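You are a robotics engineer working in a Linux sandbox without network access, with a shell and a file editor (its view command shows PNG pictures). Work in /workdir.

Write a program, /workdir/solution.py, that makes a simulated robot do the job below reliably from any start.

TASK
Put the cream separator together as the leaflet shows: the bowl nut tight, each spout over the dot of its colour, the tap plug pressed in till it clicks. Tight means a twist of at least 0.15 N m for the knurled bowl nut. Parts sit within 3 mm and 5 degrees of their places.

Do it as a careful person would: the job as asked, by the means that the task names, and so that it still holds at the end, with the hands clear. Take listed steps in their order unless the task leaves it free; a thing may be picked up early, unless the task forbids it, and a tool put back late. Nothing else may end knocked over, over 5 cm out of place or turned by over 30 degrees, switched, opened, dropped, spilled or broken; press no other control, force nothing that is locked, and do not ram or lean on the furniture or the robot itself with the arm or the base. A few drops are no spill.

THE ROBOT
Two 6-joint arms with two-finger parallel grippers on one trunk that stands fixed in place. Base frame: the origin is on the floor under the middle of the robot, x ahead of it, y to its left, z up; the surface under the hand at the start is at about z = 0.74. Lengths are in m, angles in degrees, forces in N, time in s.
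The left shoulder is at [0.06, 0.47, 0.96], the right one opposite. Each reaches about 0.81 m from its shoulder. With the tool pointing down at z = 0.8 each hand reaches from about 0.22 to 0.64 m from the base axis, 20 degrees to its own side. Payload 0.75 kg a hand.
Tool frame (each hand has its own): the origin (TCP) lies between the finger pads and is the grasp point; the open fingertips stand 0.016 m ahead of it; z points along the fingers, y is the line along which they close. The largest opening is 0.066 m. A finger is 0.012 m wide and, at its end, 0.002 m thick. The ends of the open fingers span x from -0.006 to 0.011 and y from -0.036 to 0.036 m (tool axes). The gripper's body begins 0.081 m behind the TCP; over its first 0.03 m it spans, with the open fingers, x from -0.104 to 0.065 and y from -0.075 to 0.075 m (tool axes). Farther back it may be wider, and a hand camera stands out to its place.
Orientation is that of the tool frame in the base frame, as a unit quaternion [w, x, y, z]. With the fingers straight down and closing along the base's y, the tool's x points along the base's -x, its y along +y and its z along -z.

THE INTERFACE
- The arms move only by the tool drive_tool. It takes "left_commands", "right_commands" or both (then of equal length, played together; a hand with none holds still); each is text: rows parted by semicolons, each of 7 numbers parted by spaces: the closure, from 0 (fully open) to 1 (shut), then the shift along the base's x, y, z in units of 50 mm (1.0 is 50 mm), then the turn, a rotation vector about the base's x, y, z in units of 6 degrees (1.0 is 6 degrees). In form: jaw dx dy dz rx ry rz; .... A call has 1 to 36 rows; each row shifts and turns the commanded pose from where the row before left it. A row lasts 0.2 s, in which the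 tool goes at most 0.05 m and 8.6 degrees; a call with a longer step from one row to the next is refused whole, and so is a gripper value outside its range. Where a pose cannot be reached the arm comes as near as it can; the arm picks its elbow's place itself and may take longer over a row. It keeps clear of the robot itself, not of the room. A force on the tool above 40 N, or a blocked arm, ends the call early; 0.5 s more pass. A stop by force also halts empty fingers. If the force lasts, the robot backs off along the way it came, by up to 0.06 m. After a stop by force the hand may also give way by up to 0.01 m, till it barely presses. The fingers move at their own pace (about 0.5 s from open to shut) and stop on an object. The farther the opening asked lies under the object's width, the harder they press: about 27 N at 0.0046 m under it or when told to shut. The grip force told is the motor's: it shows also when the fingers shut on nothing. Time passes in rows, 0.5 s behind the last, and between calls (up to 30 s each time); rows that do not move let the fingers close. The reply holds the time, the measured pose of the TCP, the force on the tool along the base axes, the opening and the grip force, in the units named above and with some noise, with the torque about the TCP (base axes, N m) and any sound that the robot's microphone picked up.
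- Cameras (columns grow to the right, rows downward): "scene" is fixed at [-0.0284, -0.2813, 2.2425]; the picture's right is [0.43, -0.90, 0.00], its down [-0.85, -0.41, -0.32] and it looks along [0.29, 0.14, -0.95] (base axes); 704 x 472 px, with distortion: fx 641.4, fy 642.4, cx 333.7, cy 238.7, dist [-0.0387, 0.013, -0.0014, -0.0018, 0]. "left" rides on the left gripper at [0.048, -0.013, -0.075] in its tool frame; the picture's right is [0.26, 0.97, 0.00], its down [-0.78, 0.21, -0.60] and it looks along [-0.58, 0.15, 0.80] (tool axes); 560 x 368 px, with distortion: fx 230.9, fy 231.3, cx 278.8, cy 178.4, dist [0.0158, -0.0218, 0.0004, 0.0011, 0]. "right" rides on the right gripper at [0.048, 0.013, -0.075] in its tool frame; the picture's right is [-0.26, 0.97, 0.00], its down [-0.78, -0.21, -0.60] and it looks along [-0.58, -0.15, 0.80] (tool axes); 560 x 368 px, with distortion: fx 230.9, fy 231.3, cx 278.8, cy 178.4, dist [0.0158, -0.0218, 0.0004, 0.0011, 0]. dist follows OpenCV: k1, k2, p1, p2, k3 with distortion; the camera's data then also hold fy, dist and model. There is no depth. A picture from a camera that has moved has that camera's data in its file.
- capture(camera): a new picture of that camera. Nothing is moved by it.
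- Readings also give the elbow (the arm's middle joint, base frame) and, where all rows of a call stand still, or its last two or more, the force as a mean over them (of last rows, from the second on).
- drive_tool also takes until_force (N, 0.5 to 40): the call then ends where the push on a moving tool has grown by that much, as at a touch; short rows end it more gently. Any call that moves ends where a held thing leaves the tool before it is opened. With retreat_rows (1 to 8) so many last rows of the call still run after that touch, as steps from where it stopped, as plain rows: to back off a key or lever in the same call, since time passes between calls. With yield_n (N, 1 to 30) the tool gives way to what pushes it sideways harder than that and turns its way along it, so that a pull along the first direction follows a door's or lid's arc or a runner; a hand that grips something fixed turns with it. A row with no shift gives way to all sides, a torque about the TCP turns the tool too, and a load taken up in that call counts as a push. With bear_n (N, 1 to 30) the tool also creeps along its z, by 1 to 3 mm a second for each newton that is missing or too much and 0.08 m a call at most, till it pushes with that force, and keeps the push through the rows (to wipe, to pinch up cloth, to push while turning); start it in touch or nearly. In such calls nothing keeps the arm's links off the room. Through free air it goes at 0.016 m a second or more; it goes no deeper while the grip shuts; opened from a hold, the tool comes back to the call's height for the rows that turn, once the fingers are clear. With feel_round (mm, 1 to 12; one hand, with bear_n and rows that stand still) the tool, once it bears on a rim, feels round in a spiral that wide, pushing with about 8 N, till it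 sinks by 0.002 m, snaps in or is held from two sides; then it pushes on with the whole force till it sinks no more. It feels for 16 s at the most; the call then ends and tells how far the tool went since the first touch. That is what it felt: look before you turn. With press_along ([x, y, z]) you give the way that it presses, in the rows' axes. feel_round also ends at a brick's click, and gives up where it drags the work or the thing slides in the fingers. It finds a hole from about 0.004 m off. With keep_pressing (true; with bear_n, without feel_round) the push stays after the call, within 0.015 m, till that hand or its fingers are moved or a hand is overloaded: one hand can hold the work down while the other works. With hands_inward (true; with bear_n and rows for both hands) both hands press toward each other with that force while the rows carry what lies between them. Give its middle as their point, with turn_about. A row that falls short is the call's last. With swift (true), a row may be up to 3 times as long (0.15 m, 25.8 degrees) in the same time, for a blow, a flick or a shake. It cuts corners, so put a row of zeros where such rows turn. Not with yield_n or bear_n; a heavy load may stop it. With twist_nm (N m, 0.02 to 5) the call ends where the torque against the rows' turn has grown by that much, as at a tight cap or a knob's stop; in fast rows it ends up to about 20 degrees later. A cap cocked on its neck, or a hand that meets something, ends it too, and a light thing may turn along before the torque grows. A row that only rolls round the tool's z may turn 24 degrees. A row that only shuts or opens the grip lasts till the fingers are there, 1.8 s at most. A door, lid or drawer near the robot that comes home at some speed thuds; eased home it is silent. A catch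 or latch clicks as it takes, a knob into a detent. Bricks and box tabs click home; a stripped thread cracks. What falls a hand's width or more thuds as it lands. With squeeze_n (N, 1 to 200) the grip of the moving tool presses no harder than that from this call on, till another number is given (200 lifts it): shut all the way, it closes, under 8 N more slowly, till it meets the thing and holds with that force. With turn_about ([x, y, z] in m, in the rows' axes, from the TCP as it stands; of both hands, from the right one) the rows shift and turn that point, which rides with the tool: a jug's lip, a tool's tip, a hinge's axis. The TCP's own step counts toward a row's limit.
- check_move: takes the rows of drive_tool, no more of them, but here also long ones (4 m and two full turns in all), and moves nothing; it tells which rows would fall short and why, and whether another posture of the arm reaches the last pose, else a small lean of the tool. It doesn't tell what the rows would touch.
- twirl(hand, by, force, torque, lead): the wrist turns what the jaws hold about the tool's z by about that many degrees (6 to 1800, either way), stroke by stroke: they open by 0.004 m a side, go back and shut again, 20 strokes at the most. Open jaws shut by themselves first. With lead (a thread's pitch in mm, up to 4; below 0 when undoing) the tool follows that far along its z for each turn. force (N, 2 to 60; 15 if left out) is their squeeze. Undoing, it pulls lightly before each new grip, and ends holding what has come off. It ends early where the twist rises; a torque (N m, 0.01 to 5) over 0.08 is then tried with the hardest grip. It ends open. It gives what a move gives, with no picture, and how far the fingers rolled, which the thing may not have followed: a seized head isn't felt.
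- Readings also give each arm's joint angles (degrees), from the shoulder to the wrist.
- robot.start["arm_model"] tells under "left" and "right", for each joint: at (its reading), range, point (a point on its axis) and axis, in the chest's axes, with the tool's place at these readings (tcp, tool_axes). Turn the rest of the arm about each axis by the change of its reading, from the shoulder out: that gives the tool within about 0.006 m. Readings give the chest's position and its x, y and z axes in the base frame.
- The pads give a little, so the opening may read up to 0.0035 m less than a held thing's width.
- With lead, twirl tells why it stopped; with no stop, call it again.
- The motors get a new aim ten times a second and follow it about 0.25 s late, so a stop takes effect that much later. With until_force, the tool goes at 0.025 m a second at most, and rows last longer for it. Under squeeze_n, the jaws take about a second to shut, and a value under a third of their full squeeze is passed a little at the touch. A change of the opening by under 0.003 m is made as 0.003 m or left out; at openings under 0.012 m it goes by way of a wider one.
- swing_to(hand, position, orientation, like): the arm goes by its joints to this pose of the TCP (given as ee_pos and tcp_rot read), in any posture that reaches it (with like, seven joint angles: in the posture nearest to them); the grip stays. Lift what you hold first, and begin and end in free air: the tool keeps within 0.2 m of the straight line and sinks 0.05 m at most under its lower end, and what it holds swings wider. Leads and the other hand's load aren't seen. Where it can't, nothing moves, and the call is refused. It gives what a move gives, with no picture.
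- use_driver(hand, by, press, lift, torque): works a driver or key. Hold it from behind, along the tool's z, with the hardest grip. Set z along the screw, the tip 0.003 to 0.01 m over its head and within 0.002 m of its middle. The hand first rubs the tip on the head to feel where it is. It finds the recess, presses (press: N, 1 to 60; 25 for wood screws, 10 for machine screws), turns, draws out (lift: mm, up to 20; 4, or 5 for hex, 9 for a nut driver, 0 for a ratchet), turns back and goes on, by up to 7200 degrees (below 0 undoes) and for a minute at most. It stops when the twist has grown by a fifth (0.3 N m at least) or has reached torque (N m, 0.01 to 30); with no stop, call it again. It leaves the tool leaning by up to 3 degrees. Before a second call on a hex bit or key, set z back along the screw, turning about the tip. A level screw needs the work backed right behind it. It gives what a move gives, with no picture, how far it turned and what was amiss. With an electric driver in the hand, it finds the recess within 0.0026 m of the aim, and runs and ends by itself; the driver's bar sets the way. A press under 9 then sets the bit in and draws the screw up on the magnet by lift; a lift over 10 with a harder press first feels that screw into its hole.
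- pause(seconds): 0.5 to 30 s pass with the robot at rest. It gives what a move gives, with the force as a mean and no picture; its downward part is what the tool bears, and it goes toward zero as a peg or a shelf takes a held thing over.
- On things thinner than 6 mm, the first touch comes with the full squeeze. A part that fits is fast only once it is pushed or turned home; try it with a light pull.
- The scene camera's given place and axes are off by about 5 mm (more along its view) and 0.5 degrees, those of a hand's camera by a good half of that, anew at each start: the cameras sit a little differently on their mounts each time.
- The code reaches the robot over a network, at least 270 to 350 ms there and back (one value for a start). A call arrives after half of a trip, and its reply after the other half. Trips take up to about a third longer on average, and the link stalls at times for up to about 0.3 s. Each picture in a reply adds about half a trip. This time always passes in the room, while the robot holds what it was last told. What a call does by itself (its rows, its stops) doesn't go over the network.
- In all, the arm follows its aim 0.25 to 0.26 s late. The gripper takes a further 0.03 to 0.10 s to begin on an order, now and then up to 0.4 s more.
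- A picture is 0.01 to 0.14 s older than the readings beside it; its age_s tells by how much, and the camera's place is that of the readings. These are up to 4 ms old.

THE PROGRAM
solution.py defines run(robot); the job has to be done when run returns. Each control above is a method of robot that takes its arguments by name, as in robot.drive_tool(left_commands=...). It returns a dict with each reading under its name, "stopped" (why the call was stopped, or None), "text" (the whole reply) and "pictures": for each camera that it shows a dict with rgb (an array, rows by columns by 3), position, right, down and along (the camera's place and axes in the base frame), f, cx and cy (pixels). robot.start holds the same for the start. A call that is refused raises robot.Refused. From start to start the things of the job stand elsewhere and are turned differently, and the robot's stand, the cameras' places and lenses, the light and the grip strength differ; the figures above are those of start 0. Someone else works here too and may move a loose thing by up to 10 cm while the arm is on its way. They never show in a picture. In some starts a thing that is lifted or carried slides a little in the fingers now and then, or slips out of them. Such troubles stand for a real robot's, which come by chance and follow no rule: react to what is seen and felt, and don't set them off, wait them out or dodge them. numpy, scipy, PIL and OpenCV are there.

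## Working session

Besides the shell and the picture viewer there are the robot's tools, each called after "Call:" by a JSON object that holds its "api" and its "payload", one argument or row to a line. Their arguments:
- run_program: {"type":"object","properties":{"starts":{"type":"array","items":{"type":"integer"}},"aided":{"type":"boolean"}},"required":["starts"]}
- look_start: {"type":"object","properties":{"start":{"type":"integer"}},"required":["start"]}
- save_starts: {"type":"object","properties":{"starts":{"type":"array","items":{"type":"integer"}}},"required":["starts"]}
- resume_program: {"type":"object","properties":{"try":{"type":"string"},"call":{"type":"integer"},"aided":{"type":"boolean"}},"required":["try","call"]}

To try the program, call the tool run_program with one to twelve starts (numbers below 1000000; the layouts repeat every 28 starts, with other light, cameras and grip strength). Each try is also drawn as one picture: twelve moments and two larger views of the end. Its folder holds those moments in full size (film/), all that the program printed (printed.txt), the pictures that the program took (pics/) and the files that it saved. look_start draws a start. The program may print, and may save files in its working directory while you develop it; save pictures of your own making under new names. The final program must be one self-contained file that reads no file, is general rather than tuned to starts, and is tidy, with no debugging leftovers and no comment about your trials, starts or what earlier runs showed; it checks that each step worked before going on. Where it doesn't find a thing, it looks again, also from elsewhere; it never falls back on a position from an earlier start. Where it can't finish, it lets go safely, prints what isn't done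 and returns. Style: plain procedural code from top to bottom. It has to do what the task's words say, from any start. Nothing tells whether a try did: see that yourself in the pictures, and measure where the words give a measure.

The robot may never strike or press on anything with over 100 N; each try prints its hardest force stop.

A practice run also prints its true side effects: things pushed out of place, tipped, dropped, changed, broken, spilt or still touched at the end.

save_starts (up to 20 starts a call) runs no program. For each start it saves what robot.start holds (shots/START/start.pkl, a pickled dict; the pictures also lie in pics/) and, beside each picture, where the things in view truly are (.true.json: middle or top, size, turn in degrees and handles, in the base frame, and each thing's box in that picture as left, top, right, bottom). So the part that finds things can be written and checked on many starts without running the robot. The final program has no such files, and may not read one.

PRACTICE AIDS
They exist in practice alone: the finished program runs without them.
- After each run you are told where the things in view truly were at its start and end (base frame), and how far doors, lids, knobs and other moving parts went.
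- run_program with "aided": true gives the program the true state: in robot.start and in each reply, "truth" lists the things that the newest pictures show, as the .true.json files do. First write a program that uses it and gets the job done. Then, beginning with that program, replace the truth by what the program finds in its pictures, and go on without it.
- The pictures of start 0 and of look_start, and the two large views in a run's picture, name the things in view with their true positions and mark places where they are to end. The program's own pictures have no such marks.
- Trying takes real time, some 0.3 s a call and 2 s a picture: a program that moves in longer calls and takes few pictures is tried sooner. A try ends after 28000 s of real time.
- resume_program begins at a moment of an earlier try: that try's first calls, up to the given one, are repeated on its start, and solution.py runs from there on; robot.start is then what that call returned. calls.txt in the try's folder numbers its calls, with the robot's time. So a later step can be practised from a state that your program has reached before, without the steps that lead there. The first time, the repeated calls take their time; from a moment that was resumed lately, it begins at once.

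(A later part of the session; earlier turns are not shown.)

```bash
cd /workdir && ls && wc -l src/*.py
```

```text
__pycache__
dev
pics
runs
shots
solution.py
src
start0
tmp
  134 src/a_geometry.py
   76 src/b_arm.py
   51 src/c_shapes.py
  132 src/d_belief.py
  369 src/e_vision.py
  235 src/f_find.py
  232 src/g_room.py
   73 src/h_plan.py
   73 src/i_survey.py
  374 src/j_skills.py
   31 src/k_nut.py
   45 src/m_job.py
 1825 total
```

```bash
cd /workdir && cat src/a_geometry.py src/b_arm.py src/c_shapes.py
```

```text
"""Puts the cream separator together with two soft arms, guided by their hand cameras."""
import collections
import itertools

import cv2
import numpy as np
from scipy.spatial.distance import cdist

MM, DEG = 0.001, np.pi / 180
TABLE = 0.74
UP = np.array([0.0, 0.0, 1.0])
STATE = {}
ARMS = {}
THINGS = {}

# ---------------------------------------------------------------- geometry

UPPER_ARM, FOREARM, WRIST, ELBOW_BEND = 0.3059, 0.300, 0.1997, 11.2 * DEG
SIDE = {'left': 1.0, 'right': -1.0}
JOINT_LOW = np.array([-170, -95, 24, -165, 12, -168]) * DEG
JOINT_HIGH = np.array([170, 66, 165, 165, 120, 168]) * DEG


def turn(vector):
    return cv2.Rodrigues(np.asarray(vector, float))[0]


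def turn_vector(R):
    skew = np.array([R[2, 1] - R[1, 2], R[0, 2] - R[2, 0], R[1, 0] - R[0, 1]]) / 2
    size = np.linalg.norm(skew)
    return skew * np.arctan2(size, (np.trace(R) - 1) / 2) / max(size, 1e-12)


def about_y(angle):
    c, s = np.cos(angle), np.sin(angle)
    return np.array([[c, 0, s], [0, 1, 0], [-s, 0, c]])


def about_z(angle):
    c, s = np.cos(angle), np.sin(angle)
    return np.array([[c, -s, 0], [s, c, 0], [0, 0, 1]])


def frame(position=(0, 0, 0), R=None):
    T = np.eye(4)
    T[:3, 3] = position
    if R is not None:
        T[:3, :3] = R
    return T


def invert(T):
    return frame(-T[:3, :3].T @ T[:3, 3], T[:3, :3].T)


def carry(T, points):
    return np.asarray(points) @ T[:3, :3].T + T[:3, 3]


def shifted(T, shift):
    return frame(T[:3, 3] + shift, T[:3, :3])


def nudged(T, step):
    """T shifted by step[:3] and turned about its own origin by step[3:]."""
    return frame(T[:3, 3] + step[:3], turn(step[3:]) @ T[:3, :3])


def difference(A, B):
    """The step that nudges B into A."""
    return np.r_[A[:3, 3] - B[:3, 3], turn_vector(A[:3, :3] @ B[:3, :3].T)]


def cross_matrix(v):
    return np.array([[0, -v[2], v[1]], [v[2], 0, -v[0]], [-v[1], v[0], 0]])


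def wrap(angle):
    return (angle + np.pi) % (2 * np.pi) - np.pi


def leaning(azimuth, tilt):
    """Tool axes with the fingers down and leaning toward the azimuth, the camera under them."""
    return about_z(azimuth) @ about_y(np.pi - tilt)


def shoulder(hand):
    return np.array([0.06, 0.47 * SIDE[hand], 0.96])


def linkage(hand, q):
    """The tool's pose at these joint angles, with each joint's axis and a point on it."""
    waist = about_z(q[0])
    fore = waist @ about_y(q[1] + q[2])
    rolled = fore @ about_z(q[3])
    R = rolled @ about_y(q[4]) @ about_z(q[5])
    root = shoulder(hand)
    elbow = root + UPPER_ARM * (waist @ about_y(q[1] + ELBOW_BEND))[:, 2]
    wrist = elbow + FOREARM * fore[:, 2]
    axes = np.array([UP, waist[:, 1], waist[:, 1], fore[:, 2], rolled[:, 1], R[:, 2]])
    return frame(wrist + WRIST * R[:, 2], R), axes, np.array([root, root, elbow, wrist, wrist, wrist])


def forward(hand, q):
    return linkage(hand, q)[0]


def jacobian(hand, q, point):
    _, axes, pivots = linkage(hand, q)
    return np.hstack([np.cross(axes, point - pivots), axes]).T


def inverse(hand, T):
    """Joint angles for a tool pose, or None where it is out of reach."""
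    wrist = T[:3, 3] - WRIST * T[:3, 2] - shoulder(hand)
    cosine = (wrist @ wrist - UPPER_ARM ** 2 - FOREARM ** 2) / (2 * UPPER_ARM * FOREARM)
    if abs(cosine) > 1:
        return None
    waist, bend = np.arctan2(wrist[1], wrist[0]), np.arccos(cosine)
    lean = np.arctan2(np.hypot(*wrist[:2]), wrist[2]) - np.arctan2(FOREARM * np.sin(bend), UPPER_ARM + FOREARM * cosine)
    M = (about_z(waist) @ about_y(lean + bend)).T @ T[:3, :3]
    return np.array([waist, lean - ELBOW_BEND, bend + ELBOW_BEND, np.arctan2(M[1, 2], M[0, 2]),
                     np.arccos(np.clip(M[2, 2], -1, 1)), np.arctan2(M[2, 1], -M[2, 0])])


def gravity_levers(hand, q):
    """How hard the arm's weight turns each joint, about 1 at full stretch."""
    T, axes, pivots = linkage(hand, q)
    centres = np.array([pivots[2], pivots[3], carry(T, [-0.02, 0, -0.12])])
    weights = np.array([[0, 0, 0], [0.5, 0.5, 0.9], [0, 0.8, 1.6], [0, 0, 12], [0, 0, 12], [0, 0, 12]])
    arms = weights @ centres - weights.sum(1)[:, None] * pivots
    return (np.cross(arms, -UP) * axes).sum(1)


# ---------------------------------------------------------------- moving the arms

OPENING = 0.066
STICK = np.array([0.03, 0.10, 0.05, 0.08, 0.08, 0.15]) * DEG
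STIFFNESS = np.array([100, 400, 430, 12, 57, 11.5])


def demand(condition, trouble):
    if not condition:
        raise RuntimeError(trouble)


def take_readings(reply):
    for hand, arm in ARMS.items():
        q = np.delete(reply[hand + '_joint angles'], 2) * DEG
        q[[0, 3, 5]] *= -SIDE[hand]
        tcp = forward(hand, q)[:3, 3]
        J = jacobian(hand, q, tcp)[:3]
        arm['q'] = q + J.T @ np.linalg.solve(J @ J.T + 0.03 * np.eye(3), reply[hand + '_ee_pos'] - tcp)
        arm['width'] = reply[hand + '_gripper_width']
        arm['squeeze'] = reply[hand + '_grip_force']
    STATE['heard'] += reply.get('heard') or ''
    STATE['reply'] = reply  #dbg
    record('reply', {k: v for k, v in reply.items() if k not in ('pictures', 'truth', 'arm_model')}, {h: (a['q'], a.get('aim'), a.get('way')) for h, a in ARMS.items()})  #dbg
    return reply


def lead(hand, q, way):
    """How far each motor's aim lies from its joint while that moves this way, by sag and friction."""
    load = gravity_levers(hand, q)
    friction = np.array([0.14, 0.40 + 0.95 * abs(load[1]), 0.42, 0.14, 0.22, 0.14])
    return (way * friction - load * [0, 1.6, 0.45, 0.3, 0.35, 0]) * DEG


def send(hand, aims, **options):
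    """Plays motor aims, one row each; a step too long for a row is split."""
    arm, rows = ARMS[hand], []
    last = forward(hand, arm['aim'])
    for aim in aims:
        pose = forward(hand, aim)
        step = difference(pose, last)
        count = int(max(np.linalg.norm(step[:3]) / 0.049, np.linalg.norm(step[3:]) / (8.5 * DEG))) + 1
        row = np.r_[arm['jaw'], step[:3] / 0.05 / count, step[3:] / (6 * DEG) / count]
        rows += [' '.join('%.5f' % value for value in row)] * count
        last, arm['aim'] = pose, aim
    for first in range(0, len(rows), 36):
        reply = take_readings(STATE['robot'].drive_tool(**{hand + '_commands': '; '.join(rows[first:first + 36])}, **options))
        if reply['stopped']:
            break
    return reply


def follow(hand, path, rest=1, free=True, **options):
    """Leads the joints along a path. A move in free air also shows where the aim has drifted to."""
    arm = ARMS[hand]
    held, aim, way, aims = arm['q'], arm['aim'], arm['way'], []
    moved, trust = np.zeros(6, bool), min(0.3 + np.abs(path[-1] - held).max() / (40 * DEG), 0.7)
    for q in path:
        moving = np.abs(q - held) > STICK
        new_way = np.where(moving, np.sign(q - held), way)
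        ahead = lead(hand, q, new_way)
        if not aims and new_way[1] != way[1]:
            aims.append(np.where(moving, held + ahead, aim))
        held, aim, way = np.where(moving, q, held), np.where(moving, q + ahead, aim), new_way
        moved |= moving
        aims.append(aim)
    arm['way'] = way
    reply = send(hand, aims + [aim] * rest, **options)
    if reply['stopped']:
        arm['way'] = np.zeros(6)
        arm['aim'] = arm['q'] + lead(hand, arm['q'], arm['way'])
    elif free:
        arm['aim'] = arm['aim'] + trust * moved * (arm['q'] - held)
    return reply


# ---------------------------------------------------------------- the parts

def body(outline, place=None, rounded=False):
    """A solid of revolution: (radius, height) corners in mm, up the outside and down the inside."""
    return {'outline': np.reshape(outline, (-1, 2)) * MM, 'place': frame() if place is None else place, 'rounded': rounded}


def box(place, x, y, z):
    """A box by its ranges in mm along the axes of a place."""
    ranges = np.array([x, y, z]) * MM
    return invert(place @ frame(ranges.mean(1))), (ranges[:, 1] - ranges[:, 0]) / 2


def cup(height, inside):
    """A cup that stands with its foot lip in the chamfered rim of the one below."""
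    return body([45, 0, 45, 7.8, 52, 7.8, 52, height, 47.3, height, 45.8, height - 1.5] + inside)


def pipe(height):
    return body([7, 56, 7, 117.5, 4.8, 117.5], frame(height * MM * UP, about_y(100.4 * DEG)))


DOTS = {'blue spout': np.array([-44, 62.5, 7.4]) * MM, 'yellow spout': np.array([-44, -62.5, 7.4]) * MM}
SHAPES = {
    'stand': [body([50.3, 7, 35.2, 20.3, 35.2, 61.3, 52, 75, 52, 96.8, 47.3, 96.8, 45.8, 95.3, 45.8, 75.7, 12.1, 75.7, 12.1, 88, 5, 88, 5, 111, 0, 111]),
              body([9.3, 0, 0, 0], frame(DOTS['blue spout'])), body([9.3, 0, 0, 0], frame(DOTS['yellow spout']))],
    'base': [body([35.2, 0, 35.2, 4.8, 28.1, 4.8, 28.1, 8.8, 13, 8.8, 13, 30.2, 8, 30.2, 8, 73, 4.6, 74.6, 4.6, 87, 0, 87])],
    'ring': [body([29.8, 0, 35, 0, 35, 4.8, 29.8, 4.8, 29.8, 0])],
    'disc': [body([29.7, 0, 29.7, 2.6, 13, 24.6, 8.45, 24.6])],
    'top disc': [body([29.7, 0, 29.7, 2.6, 11.7, 24, 11.7, 34.7, 8.4, 34.7])],
    'hood': [body([35.1, 0, 35.1, 28, 16, 54.1, 16, 66, 8.2, 66])],
    'nut': [body([14.55, 0, 14.55, 13, 5, 13])],
    'blue spout': [cup(58, [45.8, 39, 42, 39, 42, 45, 38.9, 45, 38.9, 36, 45.8, 36, 45.8, 8, 42.5, 8, 42.5, 0, 45, 0]), pipe(55.6)],
    'yellow spout': [cup(42, [45.8, 15, 25, 15, 25, 21, 21.8, 21, 21.8, 12, 42.5, 12, 42.5, 0, 45, 0]), pipe(31.6)],
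    'chamber': [cup(46, [45.8, 11, 30, 11, 30, 17, 27.8, 17, 27.8, 11, 3.5, 11])],
    'float': [body([25, 0, 25, 10, 23, 12, 7, 12, 7, 24, 5, 26, 0, 26], rounded=True)],
    'tank': [body([45, 0, 45, 8, 52, 8, 80, 50, 80, 80, 76.3, 80, 76.3, 50.2, 47.9, 11.1, 10, 11.1, 10, 26, 5.8, 26])],
    'holder': [body([24, 0, 24, 4.6, 12, 4.6, 12, 20, 4.4, 20])],
    'plug': [body([0, 0, 4.4, 0, 4.4, 14, 7.6, 14, 7.6, 18.2, 5.05, 18.2, 5.05, 63.7, 11.7, 63.7, 11.7, 82, 0, 82])],
}

# The stand's plate, and what rises from it: column, bridge, crank and handle. Ranges in mm from the spindle.
PLATE = (-72, 170), (-77, 77), (0, 7)
FITTINGS = [((90, 154), (-23, 23), (0, 126)), ((30, 90), (-20, 20), (0, 56)), ((113, 131), (-47, -23), (35, 112)), ((111, 133), (-100, -46), (33, 55))]

# The outline of a finger as its camera sees it, and two hulls round it: x, distance from the pad, z.
FINGER_EDGE = np.array([[-19.16, 5.12, -35.02], [-1.15, 0.15, 15.09], [8.54, 0.63, 16.58], [16.7, 19.3, -24.86]]) * MM
FINGER_HULLS = [np.array([[-1.2, 0.1, 15.1], [8.5, 0.6, 16.6], [-30, 8.1, -65], [20.8, 28.6, -45.6], [-30, 33, -65]]) * MM,
                np.array([[16, 23, -36], [23, 32, -39], [35, 5, -59], [32, 18, -78], [-19, 31, -70], [-30, 8.1, -65]]) * MM]
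```

```bash
cd /workdir && cat src/d_belief.py src/e_vision.py
```

```text
# ---------------------------------------------------------------- what is known, as one Kalman filter

# An arm's errors: joint offsets, their wander with posture, sag, the camera's mount, the shoulder's place.
OFFSET, WANDER, SAG, MOUNT, ROOT = slice(0, 6), slice(6, 12), slice(12, 16), slice(16, 22), slice(22, 25)
ARM_SPREAD = np.r_[np.array([0.8, 0.8, 0.8, 2.5, 3, 3]) * DEG, np.array([0.08, 0.08, 0.1, 0.15, 0.15, 0.15]) * DEG,
                   np.full(4, 0.4 * DEG), np.full(3, 3 * MM), np.full(3, 0.2 * DEG), np.full(3, 1 * MM)]


def new_slot(spread):
    old = STATE['P']
    STATE['P'] = np.pad(old, (0, len(spread)))
    STATE['P'][len(old):, len(old):] = np.diag(np.square(spread))
    return np.arange(len(old), len(old) + len(spread))


def spread_of(sideways, upward, tilt, yaw=0.0):
    return np.array([sideways * MM, sideways * MM, upward * MM, tilt * DEG, tilt * DEG, yaw * DEG])


def believe(name, T, spread, parent=None, kind=None):
    """Sets a thing's pose afresh, in the room or relative to a hand or to another thing."""
    if name not in THINGS:
        THINGS[name] = {'kind': kind or name, 'slot': new_slot(spread)}
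    slot = THINGS[name]['slot']
    THINGS[name].update(T=T, parent=parent, lost=False)
    STATE['P'][slot] = 0
    STATE['P'][:, slot] = 0
    STATE['P'][np.ix_(slot, slot)] = np.diag(np.square(spread)) if np.ndim(spread) == 1 else spread


def known(name):
    return name in THINGS and not THINGS[name]['lost']


def joint_errors(hand, q):
    errors = ARMS[hand]['errors']
    return errors[OFFSET] + errors[WANDER] + np.r_[0, errors[SAG], 0] * gravity_levers(hand, q)


def tool_pose(hand, q=None):
    """Where the tool truly is at these readings."""
    q = ARMS[hand]['q'] if q is None else q
    return shifted(forward(hand, q + joint_errors(hand, q)), ARMS[hand]['errors'][ROOT])


def readings_for(hand, T):
    """The joint readings at which the tool truly has this pose, or None."""
    true = inverse(hand, shifted(T, -ARMS[hand]['errors'][ROOT]))
    return None if true is None else true - joint_errors(hand, true - ARMS[hand]['errors'][OFFSET])


def camera_mount(hand):
    return nudged(ARMS[hand]['mount'], ARMS[hand]['errors'][MOUNT])


def camera_pose(view):
    return tool_pose(view['hand'], view['q']) @ camera_mount(view['hand'])


def pose_of(name, view=None):
    """The pose of a thing or a hand in the room, now or when the picture was taken."""
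    if name is None:
        return frame()
    if name in ARMS:
        return tool_pose(name, view['q'] if view and view['hand'] == name else None)
    return pose_of(THINGS[name]['parent'], view) @ THINGS[name]['T']


def step_twists(R, centre):
    """Twists about the room's origin for shifts along the axes R and turns about them through a centre."""
    return np.block([[R, cross_matrix(centre) @ R], [np.zeros((3, 3)), R]])


def twists(name, view):
    """How each number in the filter moves a thing or a hand."""
    out = np.zeros((6, len(STATE['P'])))
    if name in ARMS:
        q, slot = view['q'] if view['hand'] == name else ARMS[name]['q'], ARMS[name]['slot']
        _, axes, pivots = linkage(name, q + joint_errors(name, q))
        joints = np.hstack([np.cross(pivots, axes), axes]).T
        out[:, slot[OFFSET]] = out[:, slot[WANDER]] = joints
        out[:, slot[SAG]] = (joints * gravity_levers(name, q))[:, 1:5]
        out[:3, slot[ROOT]] = np.eye(3)
    elif name is not None:
        parent = THINGS[name]['parent']
        out = twists(parent, view)
        out[:, THINGS[name]['slot']] = step_twists(pose_of(parent, view)[:3, :3], pose_of(name, view)[:3, 3])
    return out


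def predict(view, name):
    """The pose of a thing or a hand in the camera's frame, and how the filter's numbers nudge it."""
    hand, camera, T = view['hand'], camera_pose(view), pose_of(name, view)
    relative = twists(name, view) - twists(hand, view)
    relative[:, ARMS[hand]['slot'][MOUNT]] -= step_twists(tool_pose(hand, view['q'])[:3, :3], camera[:3, 3])
    return invert(camera) @ T, np.linalg.solve(step_twists(camera[:3, :3], T[:3, 3]), relative)


def correct(step):
    for arm in ARMS.values():
        arm['errors'] = arm['errors'] + step[arm['slot']]
    for thing in THINGS.values():
        thing['T'] = nudged(thing['T'], step[thing['slot']])


def absorb(view, name, fit):
    """Updates the filter with a pose fitted in a picture."""
    P, H, total = STATE['P'], fit['information'], np.zeros(len(STATE['P']))
    for _ in range(3):
        T, A = predict(view, name)
        gain = P @ A.T @ np.linalg.inv(np.eye(6) + H @ A @ P @ A.T)
        step = gain @ (fit['pull'] + H @ (difference(fit['T'], T) + A @ total)) - total
        correct(step)
        total += step
        if np.abs(step).max() < 0.003:
            break
    P = P - gain @ H @ A @ P
    STATE['P'] = (P + P.T) / 2


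def let_wander(hand, q):
    """The part of an arm's error that goes with its posture is forgotten as the arm moves."""
    arm = ARMS[hand]
    kept = np.exp(-np.linalg.norm(q - arm['seen_at']) / (50 * DEG) - 0.03)
    slot = arm['slot'][WANDER]
    arm['errors'][WANDER] *= kept
    STATE['P'][slot] *= kept
    STATE['P'][:, slot] *= kept
    STATE['P'][slot, slot] += (1 - kept ** 2) * ARM_SPREAD[WANDER] ** 2
    arm['seen_at'] = q


# ---------------------------------------------------------------- seeing

BINS = 8


def given_camera(picture):
    u, _, v = np.linalg.svd(np.array([picture['right'], picture['down'], picture['along']], float).T)
    return frame(picture['position'], u @ v)


def project(view, points):
    """Pixels of points that are given in the camera's frame."""
    xy = points[..., :2] / np.maximum(points[..., 2:], 0.003)
    x, y = xy[..., 0], xy[..., 1]
    k1, k2, p1, p2 = view['dist'][:4]
    r2 = np.minimum(x * x + y * y, 2.5)
    radial = 1 + k1 * r2 + k2 * r2 * r2
    bent = np.stack([x * radial + 2 * p1 * x * y + p2 * (r2 + 2 * x * x), y * radial + p1 * (r2 + 2 * y * y) + 2 * p2 * x * y], -1)
    return bent * view['focal'] + view['centre']


def edge_pixels(view, T, points, tangents):
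    at = project(view, carry(T, points))
    along = project(view, carry(T, points + 1e-4 * tangents)) - at
    along /= np.linalg.norm(along, axis=1, keepdims=True) + 1e-12
    return at, np.c_[-along[:, 1], along[:, 0]]


def pixel_values(image, at):
    """Values at whole pixels, zero outside the picture."""
    columns, rows = np.rint(at).astype(int).T
    inside = (columns >= 0) & (rows >= 0) & (columns < image.shape[1]) & (rows < image.shape[0])
    return (image[rows * inside, columns * inside].T * inside).T


def clear_of_fingers(view):
    clear = np.zeros(view['size'], np.uint8)
    clear[5:-5, 5:-5] = 1
    tool = invert(camera_mount(view['hand']))
    for side in (1, -1):
        for hull in FINGER_HULLS:
            corners = project(view, carry(tool, (hull + [0, view['width'] / 2, 0]) * [1, side, 1]))
            cv2.fillConvexPoly(clear, cv2.convexHull(np.rint(corners).astype(np.int32)), 0)
    return cv2.erode(clear, np.ones((7, 7)))


def blank_view(hand, q, width=OPENING):
    """A view without a picture, to tell what would show from there."""
    view = dict(ARMS[hand]['lens'], q=q, width=width)
    other = other_hand(hand)
    view.update(clear=clear_of_fingers(view), other_hand=(tool_pose(other), hand_balls(ARMS[other]['width'])))
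    return view


def make_view(hand, picture):
    q = inverse(hand, given_camera(picture) @ invert(ARMS[hand]['mount']))
    if q is not None:
        ARMS[hand]['q'] = q
    for side, arm in ARMS.items():
        let_wander(side, arm['q'])
    image = cv2.GaussianBlur(16 * np.sqrt(picture['rgb'].astype(np.float32) + 8), (0, 0), 0.7)
    return dict(blank_view(hand, ARMS[hand]['q'], ARMS[hand]['width']), rgb=picture['rgb'], image=image)


def photograph(hand):
    reply = STATE['robot'].capture(camera=hand)
    picture = reply['pictures'][hand]
    record_picture(hand, picture, reply.get('truth'))  #dbg
    return make_view(hand, picture)


def edge_maps(view):
    """For each direction of an edge's normal, how much more edge lies at a pixel than round about."""
    if 'maps' not in view:
        gx, gy = (cv2.Sobel(view['image'], cv2.CV_32F, *order, scale=1 / 8) for order in ((1, 0), (0, 1)))
        cosine, sine = (gx * gx - gy * gy).mean(2), 2 * (gx * gy).mean(2)
        size = np.hypot(cosine, sine) + 1e-6
        strength = size / (size + 9) * view['clear']
        view['maps'] = []
        for angle in np.arange(BINS, dtype=np.float32) * 2 * np.pi / BINS:
            response = strength * np.maximum((cosine * np.cos(angle) + sine * np.sin(angle)) / size, 0) ** 2
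            view['maps'].append(cv2.GaussianBlur(response, (0, 0), 0.8) - 0.8 * cv2.GaussianBlur(response, (0, 0), 4))
    return view['maps']


def hidden(points, eye, outline):
    """Which points have a solid of revolution between them and the eye, all in that solid's frame."""
    rays = eye - points
    length = np.linalg.norm(rays, axis=1, keepdims=True)
    (x, y, z), (u, v, w) = points.T[..., None], (rays / length).T[..., None]
    (r0, z0), (r1, z1) = outline[:-1].T, outline[1:].T
    flat = np.abs(z1 - z0) < 1e-6
    slope = (r1 - r0) / np.where(flat, 1, z1 - z0)
    radius = r0 + slope * (z - z0)
    a, b, c = u * u + v * v - (slope * w) ** 2, x * u + y * v - radius * slope * w, x * x + y * y - radius ** 2
    with np.errstate(all='ignore'):
        t = (z0 - z) / w
        reach = np.hypot(x + t * u, y + t * v)
        hit = flat & (t > 1e-4) & (t < length) & ((reach - r0) * (reach - r1) <= 0)
        root = np.sqrt(b * b - a * c)
        for t in ((-b - root) / a, (-b + root) / a):
            part = (z + t * w - z0) / (z1 - z0)
            hit |= ~flat & (t > 1e-4) & (t < length) & (part >= 0) & (part <= 1)
    return hit.any(1)


def body_edges(solid, eye, spacing):
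    """Points on a solid's corner circles and flanks, their tangents and the way out of the solid."""
    outline = solid['outline']
    sides = np.diff(outline, axis=0)
    outward = sides[:, ::-1] * [1, -1] / np.linalg.norm(sides, axis=1, keepdims=True)
    rows = []
    for corner, below, above in zip(outline, np.r_[[[0, -1]], outward], np.r_[outward, outward[-1:]]):
        count = max(10, int(2 * np.pi * corner[0] / spacing)) if corner[0] > 0 else 0
        angles = np.arange(count) * 2 * np.pi / max(count, 1)
        if solid['rounded']:
            to_eye = np.c_[eye[0] * np.cos(angles) + eye[1] * np.sin(angles), np.full(count, eye[2])] - corner
            angles = angles[(to_eye @ below) * (to_eye @ above) < 0]
        rows.append(np.c_[angles, np.tile(np.r_[corner, below + above, 1, 0, 0], (len(angles), 1))])
    for corner, side, way in zip(outline, sides, outward):
        if abs(side[1]) > 3 * MM:
            cosine = (corner[0] + side[0] / side[1] * (eye[2] - corner[1])) / np.hypot(eye[0], eye[1])
            count = max(1, int(np.hypot(*side) / spacing)) if abs(cosine) < 0.97 else 0
            for sign in (1, -1):
                angle = np.arctan2(eye[1], eye[0]) + sign * np.arccos(np.clip(cosine, -1, 1))
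                along = corner + side * ((np.arange(count) + 0.5) / max(count, 1))[:, None]
                rows.append(np.c_[np.full(count, angle), along, np.tile(np.r_[way, 0, side / np.hypot(*side)], (count, 1))])
    angle, r, z, out_r, out_z, round_, along_r, along_z = np.concatenate(rows).T
    c, s = np.cos(angle), np.sin(angle)
    return np.c_[r * c, r * s, z], np.c_[along_r * c - round_ * s, along_r * s + round_ * c, along_z], np.c_[out_r * c, out_r * s, out_z]


def blocked(kind, T, points):
    """Which points, in the camera's frame, lie behind a thing of this kind at the pose T."""
    out = np.zeros(len(points), bool)
    for solid in SHAPES[kind]:
        back = invert(T @ solid['place'])
        out |= hidden(carry(back, points), back[:3, 3], solid['outline'])
    return out


def visible_edges(view, kind, T, pitch=4.0, solids=None):
    """Edge points and tangents, in its own frame, that a thing at the pose T turns to the camera."""
    found = []
    for solid in SHAPES[kind][:solids]:
        eye = invert(T @ solid['place'])[:3, 3]
        spacing = pitch * np.linalg.norm(eye - solid['outline'][:, 1].mean() * UP) / view['focal'][0]
        points, tangents, outward = body_edges(solid, eye, spacing * (0.6 if solid['rounded'] else 1))
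        R = solid['place'][:3, :3]
        found.append(np.c_[carry(solid['place'], points), tangents @ R.T, outward @ R.T])
    points, tangents, outward = np.hsplit(np.concatenate(found), 3)
    seen = ~blocked(kind, T, carry(T, points + 0.2 * MM * outward))
    return points[seen], tangents[seen]


def behind_box(back, half, points):
    """Which points, in the camera's frame, have a box before them."""
    rays = points @ back[:3, :3].T + 1e-9
    crossings = np.array([(-half - back[:3, 3]) / rays, (half - back[:3, 3]) / rays])
    enter, leave = crossings.min(0).max(1), crossings.max(0).min(1)
    return (0 < enter) & (enter < np.minimum(leave, 0.99))


def uncovered(view, name, points):
    """Which points, in the camera's frame, are in the picture and hidden by no hand and no other thing."""
    free = (pixel_values(view['clear'], project(view, points)) > 0) & (points[:, 2] > 0.02)
    room = invert(camera_pose(view))
    T, balls = view['other_hand']
    centres, lengths = carry(room @ T, balls[:, :3]), np.linalg.norm(points, axis=1, keepdims=True)
    along = points / lengths @ centres.T
    free &= ~(((centres ** 2).sum(1) - along ** 2 < balls[:, 3] ** 2) & (along > 0) & (along < lengths)).any(1)
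    for ranges in FITTINGS if known('stand') else ():
        free &= ~behind_box(*box(room @ pose_of('stand'), *ranges), points)
    for other, thing in THINGS.items():
        if other != name and not thing['lost'] and free.any():
            T = room @ pose_of(other, view)
            rays = points[free]
            nearest = rays * np.clip(rays @ T[:3, 3] / (rays * rays).sum(1), 0, 1)[:, None]
            if np.linalg.norm(nearest - T[:3, 3], axis=1).min() < REACH[thing['kind']]:
                free[free] = ~blocked(thing['kind'], T, rays * (1 - 1.5 * MM / np.linalg.norm(rays, axis=1, keepdims=True)))
    return free


REACH = {kind: max(np.linalg.norm(solid['place'][:3, 3]) + np.hypot(*solid['outline'].T).max() for solid in solids)
         for kind, solids in SHAPES.items()}


def sum_over_shifts(images, at, reach):
    """For each shift of the points by up to reach pixels, the sum of each one's image at its place."""
    total = np.zeros((2 * reach + 1, 2 * reach + 1), np.float32)
    for image, (column, row) in zip(images, np.rint(at).astype(int) - reach):
        patch = image[max(row, 0):max(row + 2 * reach + 1, 0), max(column, 0):max(column + 2 * reach + 1, 0)]
        total[max(-row, 0):max(-row, 0) + patch.shape[0], max(-column, 0):max(-column, 0) + patch.shape[1]] += patch
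    return total


def direction_bins(normals):
    return np.rint(np.arctan2(normals[:, 1], normals[:, 0]) / np.pi * BINS).astype(int) % BINS


def match_scores(view, at, normals, reach):
    maps = edge_maps(view)
    seen = sum_over_shifts([view['clear']] * len(at), at, reach)
    return sum_over_shifts([maps[k] for k in direction_bins(normals)], at, reach) / np.maximum(seen, 0.7 * len(at))


def nearest_edges(view, at, normals, reach):
    """How far along each normal the likeliest edge lies, and its strength (zero where there is none)."""
    steps = np.arange(-reach - 1, reach + 1.01, 0.5)
    lanes = []
    for aside in (-1.2, 0, 1.2):
        grid = ((at + aside * normals[:, ::-1] * [1, -1])[:, None] + steps[:, None] * normals[:, None]).astype(np.float32)
        lanes.append(cv2.remap(view['image'], grid[..., 0], grid[..., 1], cv2.INTER_CUBIC, borderMode=cv2.BORDER_REPLICATE))
    section = sum(lanes) / 3
    slope = np.linalg.norm(section[:, 2:] - section[:, :-2], axis=2) / np.sqrt(3)
    inner = slope[:, 1:-1]
    merit = (inner >= slope[:, :-2]) * (inner > slope[:, 2:]) * (inner > 2) * np.sqrt(inner) * np.exp(-(steps[2:-2] / reach) ** 2)
    rows, best = np.arange(len(at)), merit.argmax(1)
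    before, peak, after = slope[rows, best], slope[rows, best + 1], slope[rows, best + 2]
    offset = steps[best + 2] + 0.25 * (before - after) / np.minimum(before - 2 * peak + after, -1e-6)
    return offset, peak * (merit.max(1) > 0)


def pixel_rates(view, T, points, normals):
    """How a nudge of the pose T moves each point along its normal in the picture."""
    P = carry(T, points)
    scaled = normals * view['focal'] / P[:, 2:]
    rate = np.c_[scaled, -(scaled * P[:, :2]).sum(1) / P[:, 2]]
    return np.c_[rate, np.cross(P - T[:3, 3], rate)]


def pull_to_edges(view, fit, points, targets, normals, weights, tolerance):
    """Moves the fitted pose so that the points meet their targets, as far as its prior lets it."""
    weights = weights * 25 / (25 + weights.sum()) / 0.3 ** 2
    for _ in range(3):
        misses = ((targets - project(view, carry(fit['T'], points))) * normals).sum(1)
        J = pixel_rates(view, fit['T'], points, normals)
        weighted = J.T * weights / (1 + (misses / tolerance) ** 2)
        H, away = weighted @ J, difference(fit['T'], fit['prior'])
        balance = np.linalg.solve(np.eye(6) + H @ fit['C'], weighted @ misses + H @ away)
        fit.update(T=nudged(fit['T'], fit['C'] @ balance - away), information=H, pull=balance, surprise=balance @ fit['C'] @ balance)


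def coarse_match(view, fit, points, tangents, limit):
    """Slides and scales the edges over the picture as far as the pose is in doubt."""
    at, normals = edge_pixels(view, fit['T'], points, tangents)
    middle, centre = at.mean(0), points.mean(0)
    radial = (at - middle) / np.maximum(np.linalg.norm(at - middle, axis=1, keepdims=True), 1e-6)
    slide = pixel_rates(view, fit['T'], np.array([centre, centre]), np.eye(2))
    slide = slide @ fit['C'] @ slide.T + np.eye(2)
    size = np.linalg.norm(at - middle, axis=1).mean()
    grow = pixel_rates(view, fit['T'], points, radial).mean(0) - pixel_rates(view, fit['T'], centre[None], radial.mean(0)[None])[0]
    steps = min(int(2.5 * np.sqrt(grow @ fit['C'] @ grow) / 1.5), 4)
    reach = int(min(3.5 * np.sqrt(slide.diagonal().max()), limit))
    shifts = np.stack(np.meshgrid(*[np.arange(-reach, reach + 1)] * 2), -1)
    unlikely = 0.004 * ((shifts @ np.linalg.inv(slide)) * shifts).sum(2)
    best = None
    for step in range(-steps, steps + 1):
        scaled = middle + (at - middle) * (1 + 1.5 * step / size)
        scores = match_scores(view, scaled, normals, reach) - unlikely
        if best is None or scores.max() > best[0]:
            best = scores.max(), scaled + shifts.reshape(-1, 2)[scores.argmax()]
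    pull_to_edges(view, fit, np.r_[points, points], np.r_[best[1], best[1]], np.repeat(np.eye(2), len(at), 0), np.full(2 * len(at), 0.01), 1e3)


def swing_pipe(view, name, fit):
    """Turns a fitted spout about its axis, as far as that is in doubt, to where its pipe shows best."""
    T, solid = fit['T'], SHAPES[name][1]
    points, tangents = visible_edges(view, name, T, 3.0)
    outside = np.hypot(points[:, 0], points[:, 1]) > 0.06
    points, tangents = points[outside], tangents[outside]
    if len(points) < 10 or uncovered(view, name, carry(T, points)).sum() < 10:
        return
    doubt = max(np.sqrt(T[:3, 2] @ fit['C'][3:, 3:] @ T[:3, 2]), 0.5 * DEG)
    core, maps = carry(solid['place'], np.outer(np.arange(64, 116, 4) * MM, UP)), np.array(edge_maps(view)).transpose(1, 2, 0)
    best = -np.inf, T
    for yaw in np.arange(-3.5 * doubt, 3.5 * doubt, 0.4 * DEG):
        swung = T @ frame(R=about_z(yaw))
        at, normals = edge_pixels(view, swung, points, tangents)
        edges = pixel_values(maps, at)[np.arange(len(at)), direction_bins(normals)].mean()
        colour = pixel_values(tint_map(view, TINT[name]), project(view, carry(swung, core))).mean()
        best = max(best, (edges + 0.2 * colour - 0.002 * (yaw / doubt) ** 2, swung), key=lambda trial: trial[0])
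    fit['T'] = best[1]


def fit_pose(view, name, edges=None, limit=60):
    """Fits a thing to the picture near where it is believed to be; None if too little of it shows."""
    T, A = predict(view, name)
    fit = {'T': T, 'prior': T, 'C': A @ STATE['P'] @ A.T}
    for reach in (None, 3, 2, 1.5):
        if reach == 2 and name in DOTS:
            swing_pipe(view, name, fit)
        if edges is not None:
            points, tangents = edges
        elif reach in (None, 3) or reach == 2 and name in DOTS:
            points, tangents = visible_edges(view, THINGS[name]['kind'], fit['T'])
            free = uncovered(view, name, carry(fit['T'], points))
            points, tangents, fit['shown'] = points[free], tangents[free], free.mean() if len(free) else 0
        if len(points) < 12:
            return None
        if reach is None:
            coarse_match(view, fit, points, tangents, limit)
            continue
        at, normals = edge_pixels(view, fit['T'], points, tangents)
        offsets, strength = nearest_edges(view, at, normals, reach)
        pull_to_edges(view, fit, points, at + offsets[:, None] * normals, normals, np.minimum(strength / 8, 1), 0.15 * reach + 0.2)
    at, normals = edge_pixels(view, fit['T'], points, tangents)
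    offsets, strength = nearest_edges(view, at, normals, 1.5)
    matches = np.minimum(strength / 5, 1) * np.exp(-(offsets / 0.9) ** 2)
    fit.update(quality=matches.mean(), count=len(points), outlying=matches[np.hypot(points[:, 0], points[:, 1]) > 0.065])
    fit['drawn'] = at, matches  #dbg
    return fit


def finger_edges(width):
    points, tangents = [], []
    for side in (1, -1):
        corners = (FINGER_EDGE + [0, width / 2, 0]) * [1, side, 1]
        for a, b, parts in zip(corners, corners[1:], (np.linspace(0.2, 0.95, 24), np.linspace(0.25, 0.75, 8), np.linspace(0.05, 0.8, 24))):
            points += [a + part * (b - a) for part in parts]
            tangents += [(b - a) / np.linalg.norm(b - a)] * len(parts)
    return np.array(points), np.array(tangents)


def calibrate_mount(view):
    """Finds how the camera sits on the hand from the outline of the open fingers."""
    view['clear'] = np.ones_like(view['clear'])
    fit = fit_pose(view, view['hand'], finger_edges(view['width']))
    view.pop('maps', None)
    if fit['quality'] > 0.7:
        absorb(view, view['hand'], dict(fit, information=4 * fit['information']))
    view['clear'] = clear_of_fingers(view)
    record('mount', view['hand'], fit['quality'])  #dbg
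    return fit['quality'] > 0.7


def start_up(robot):
    STATE.update(robot=robot, P=np.zeros((0, 0)), rack=[], heard='')
    THINGS.clear()
    for hand in SIDE:
        ARMS[hand] = {'jaw': 0.0, 'way': np.zeros(6), 'errors': np.zeros(len(ARM_SPREAD)), 'slot': new_slot(ARM_SPREAD)}
    take_readings(robot.start)
    for hand, arm in ARMS.items():
        arm['aim'] = arm['q'] + lead(hand, arm['q'], arm['way'])
        arm['seen_at'] = arm['q']
        picture = robot.start['pictures'][hand]
        arm['mount'] = invert(forward(hand, arm['q'])) @ given_camera(picture)
        arm['lens'] = {'hand': hand, 'size': picture['rgb'].shape[:2], 'dist': picture['dist'],
                       'focal': np.array([picture['f'], picture['fy']]), 'centre': np.array([picture['cx'], picture['cy']])}


def surface_points(kind, T):
    """Points on the side of a thing that faces the camera, in the camera's frame."""
    solid = SHAPES[kind][0]
    outline, eye = solid['outline'], invert(T)[:3, 3]
    angles = np.arange(12) * np.pi / 6
    points = []
    for corner, side in zip(outline, np.diff(outline, axis=0)):
        length = np.hypot(*side)
        count = max(1, round(length / (0.3 * outline[:, 0].max())))
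        for r, z in corner + side * ((np.arange(count) + 0.5) / count)[:, None]:
            outward = np.c_[np.cos(angles) * side[1], np.sin(angles) * side[1], np.full(12, -side[0])] / length
            ring = np.c_[r * np.cos(angles), r * np.sin(angles), np.full(12, z)] + 0.2 * MM * outward
            facing = ((eye - ring) * outward).sum(1) / np.linalg.norm(eye - ring, axis=1)
            points.append(ring[facing * length * r > 0.02 * outline[:, 0].max() ** 2])
    points = carry(T, np.concatenate(points))
    return points[~blocked(kind, T, points)]
```

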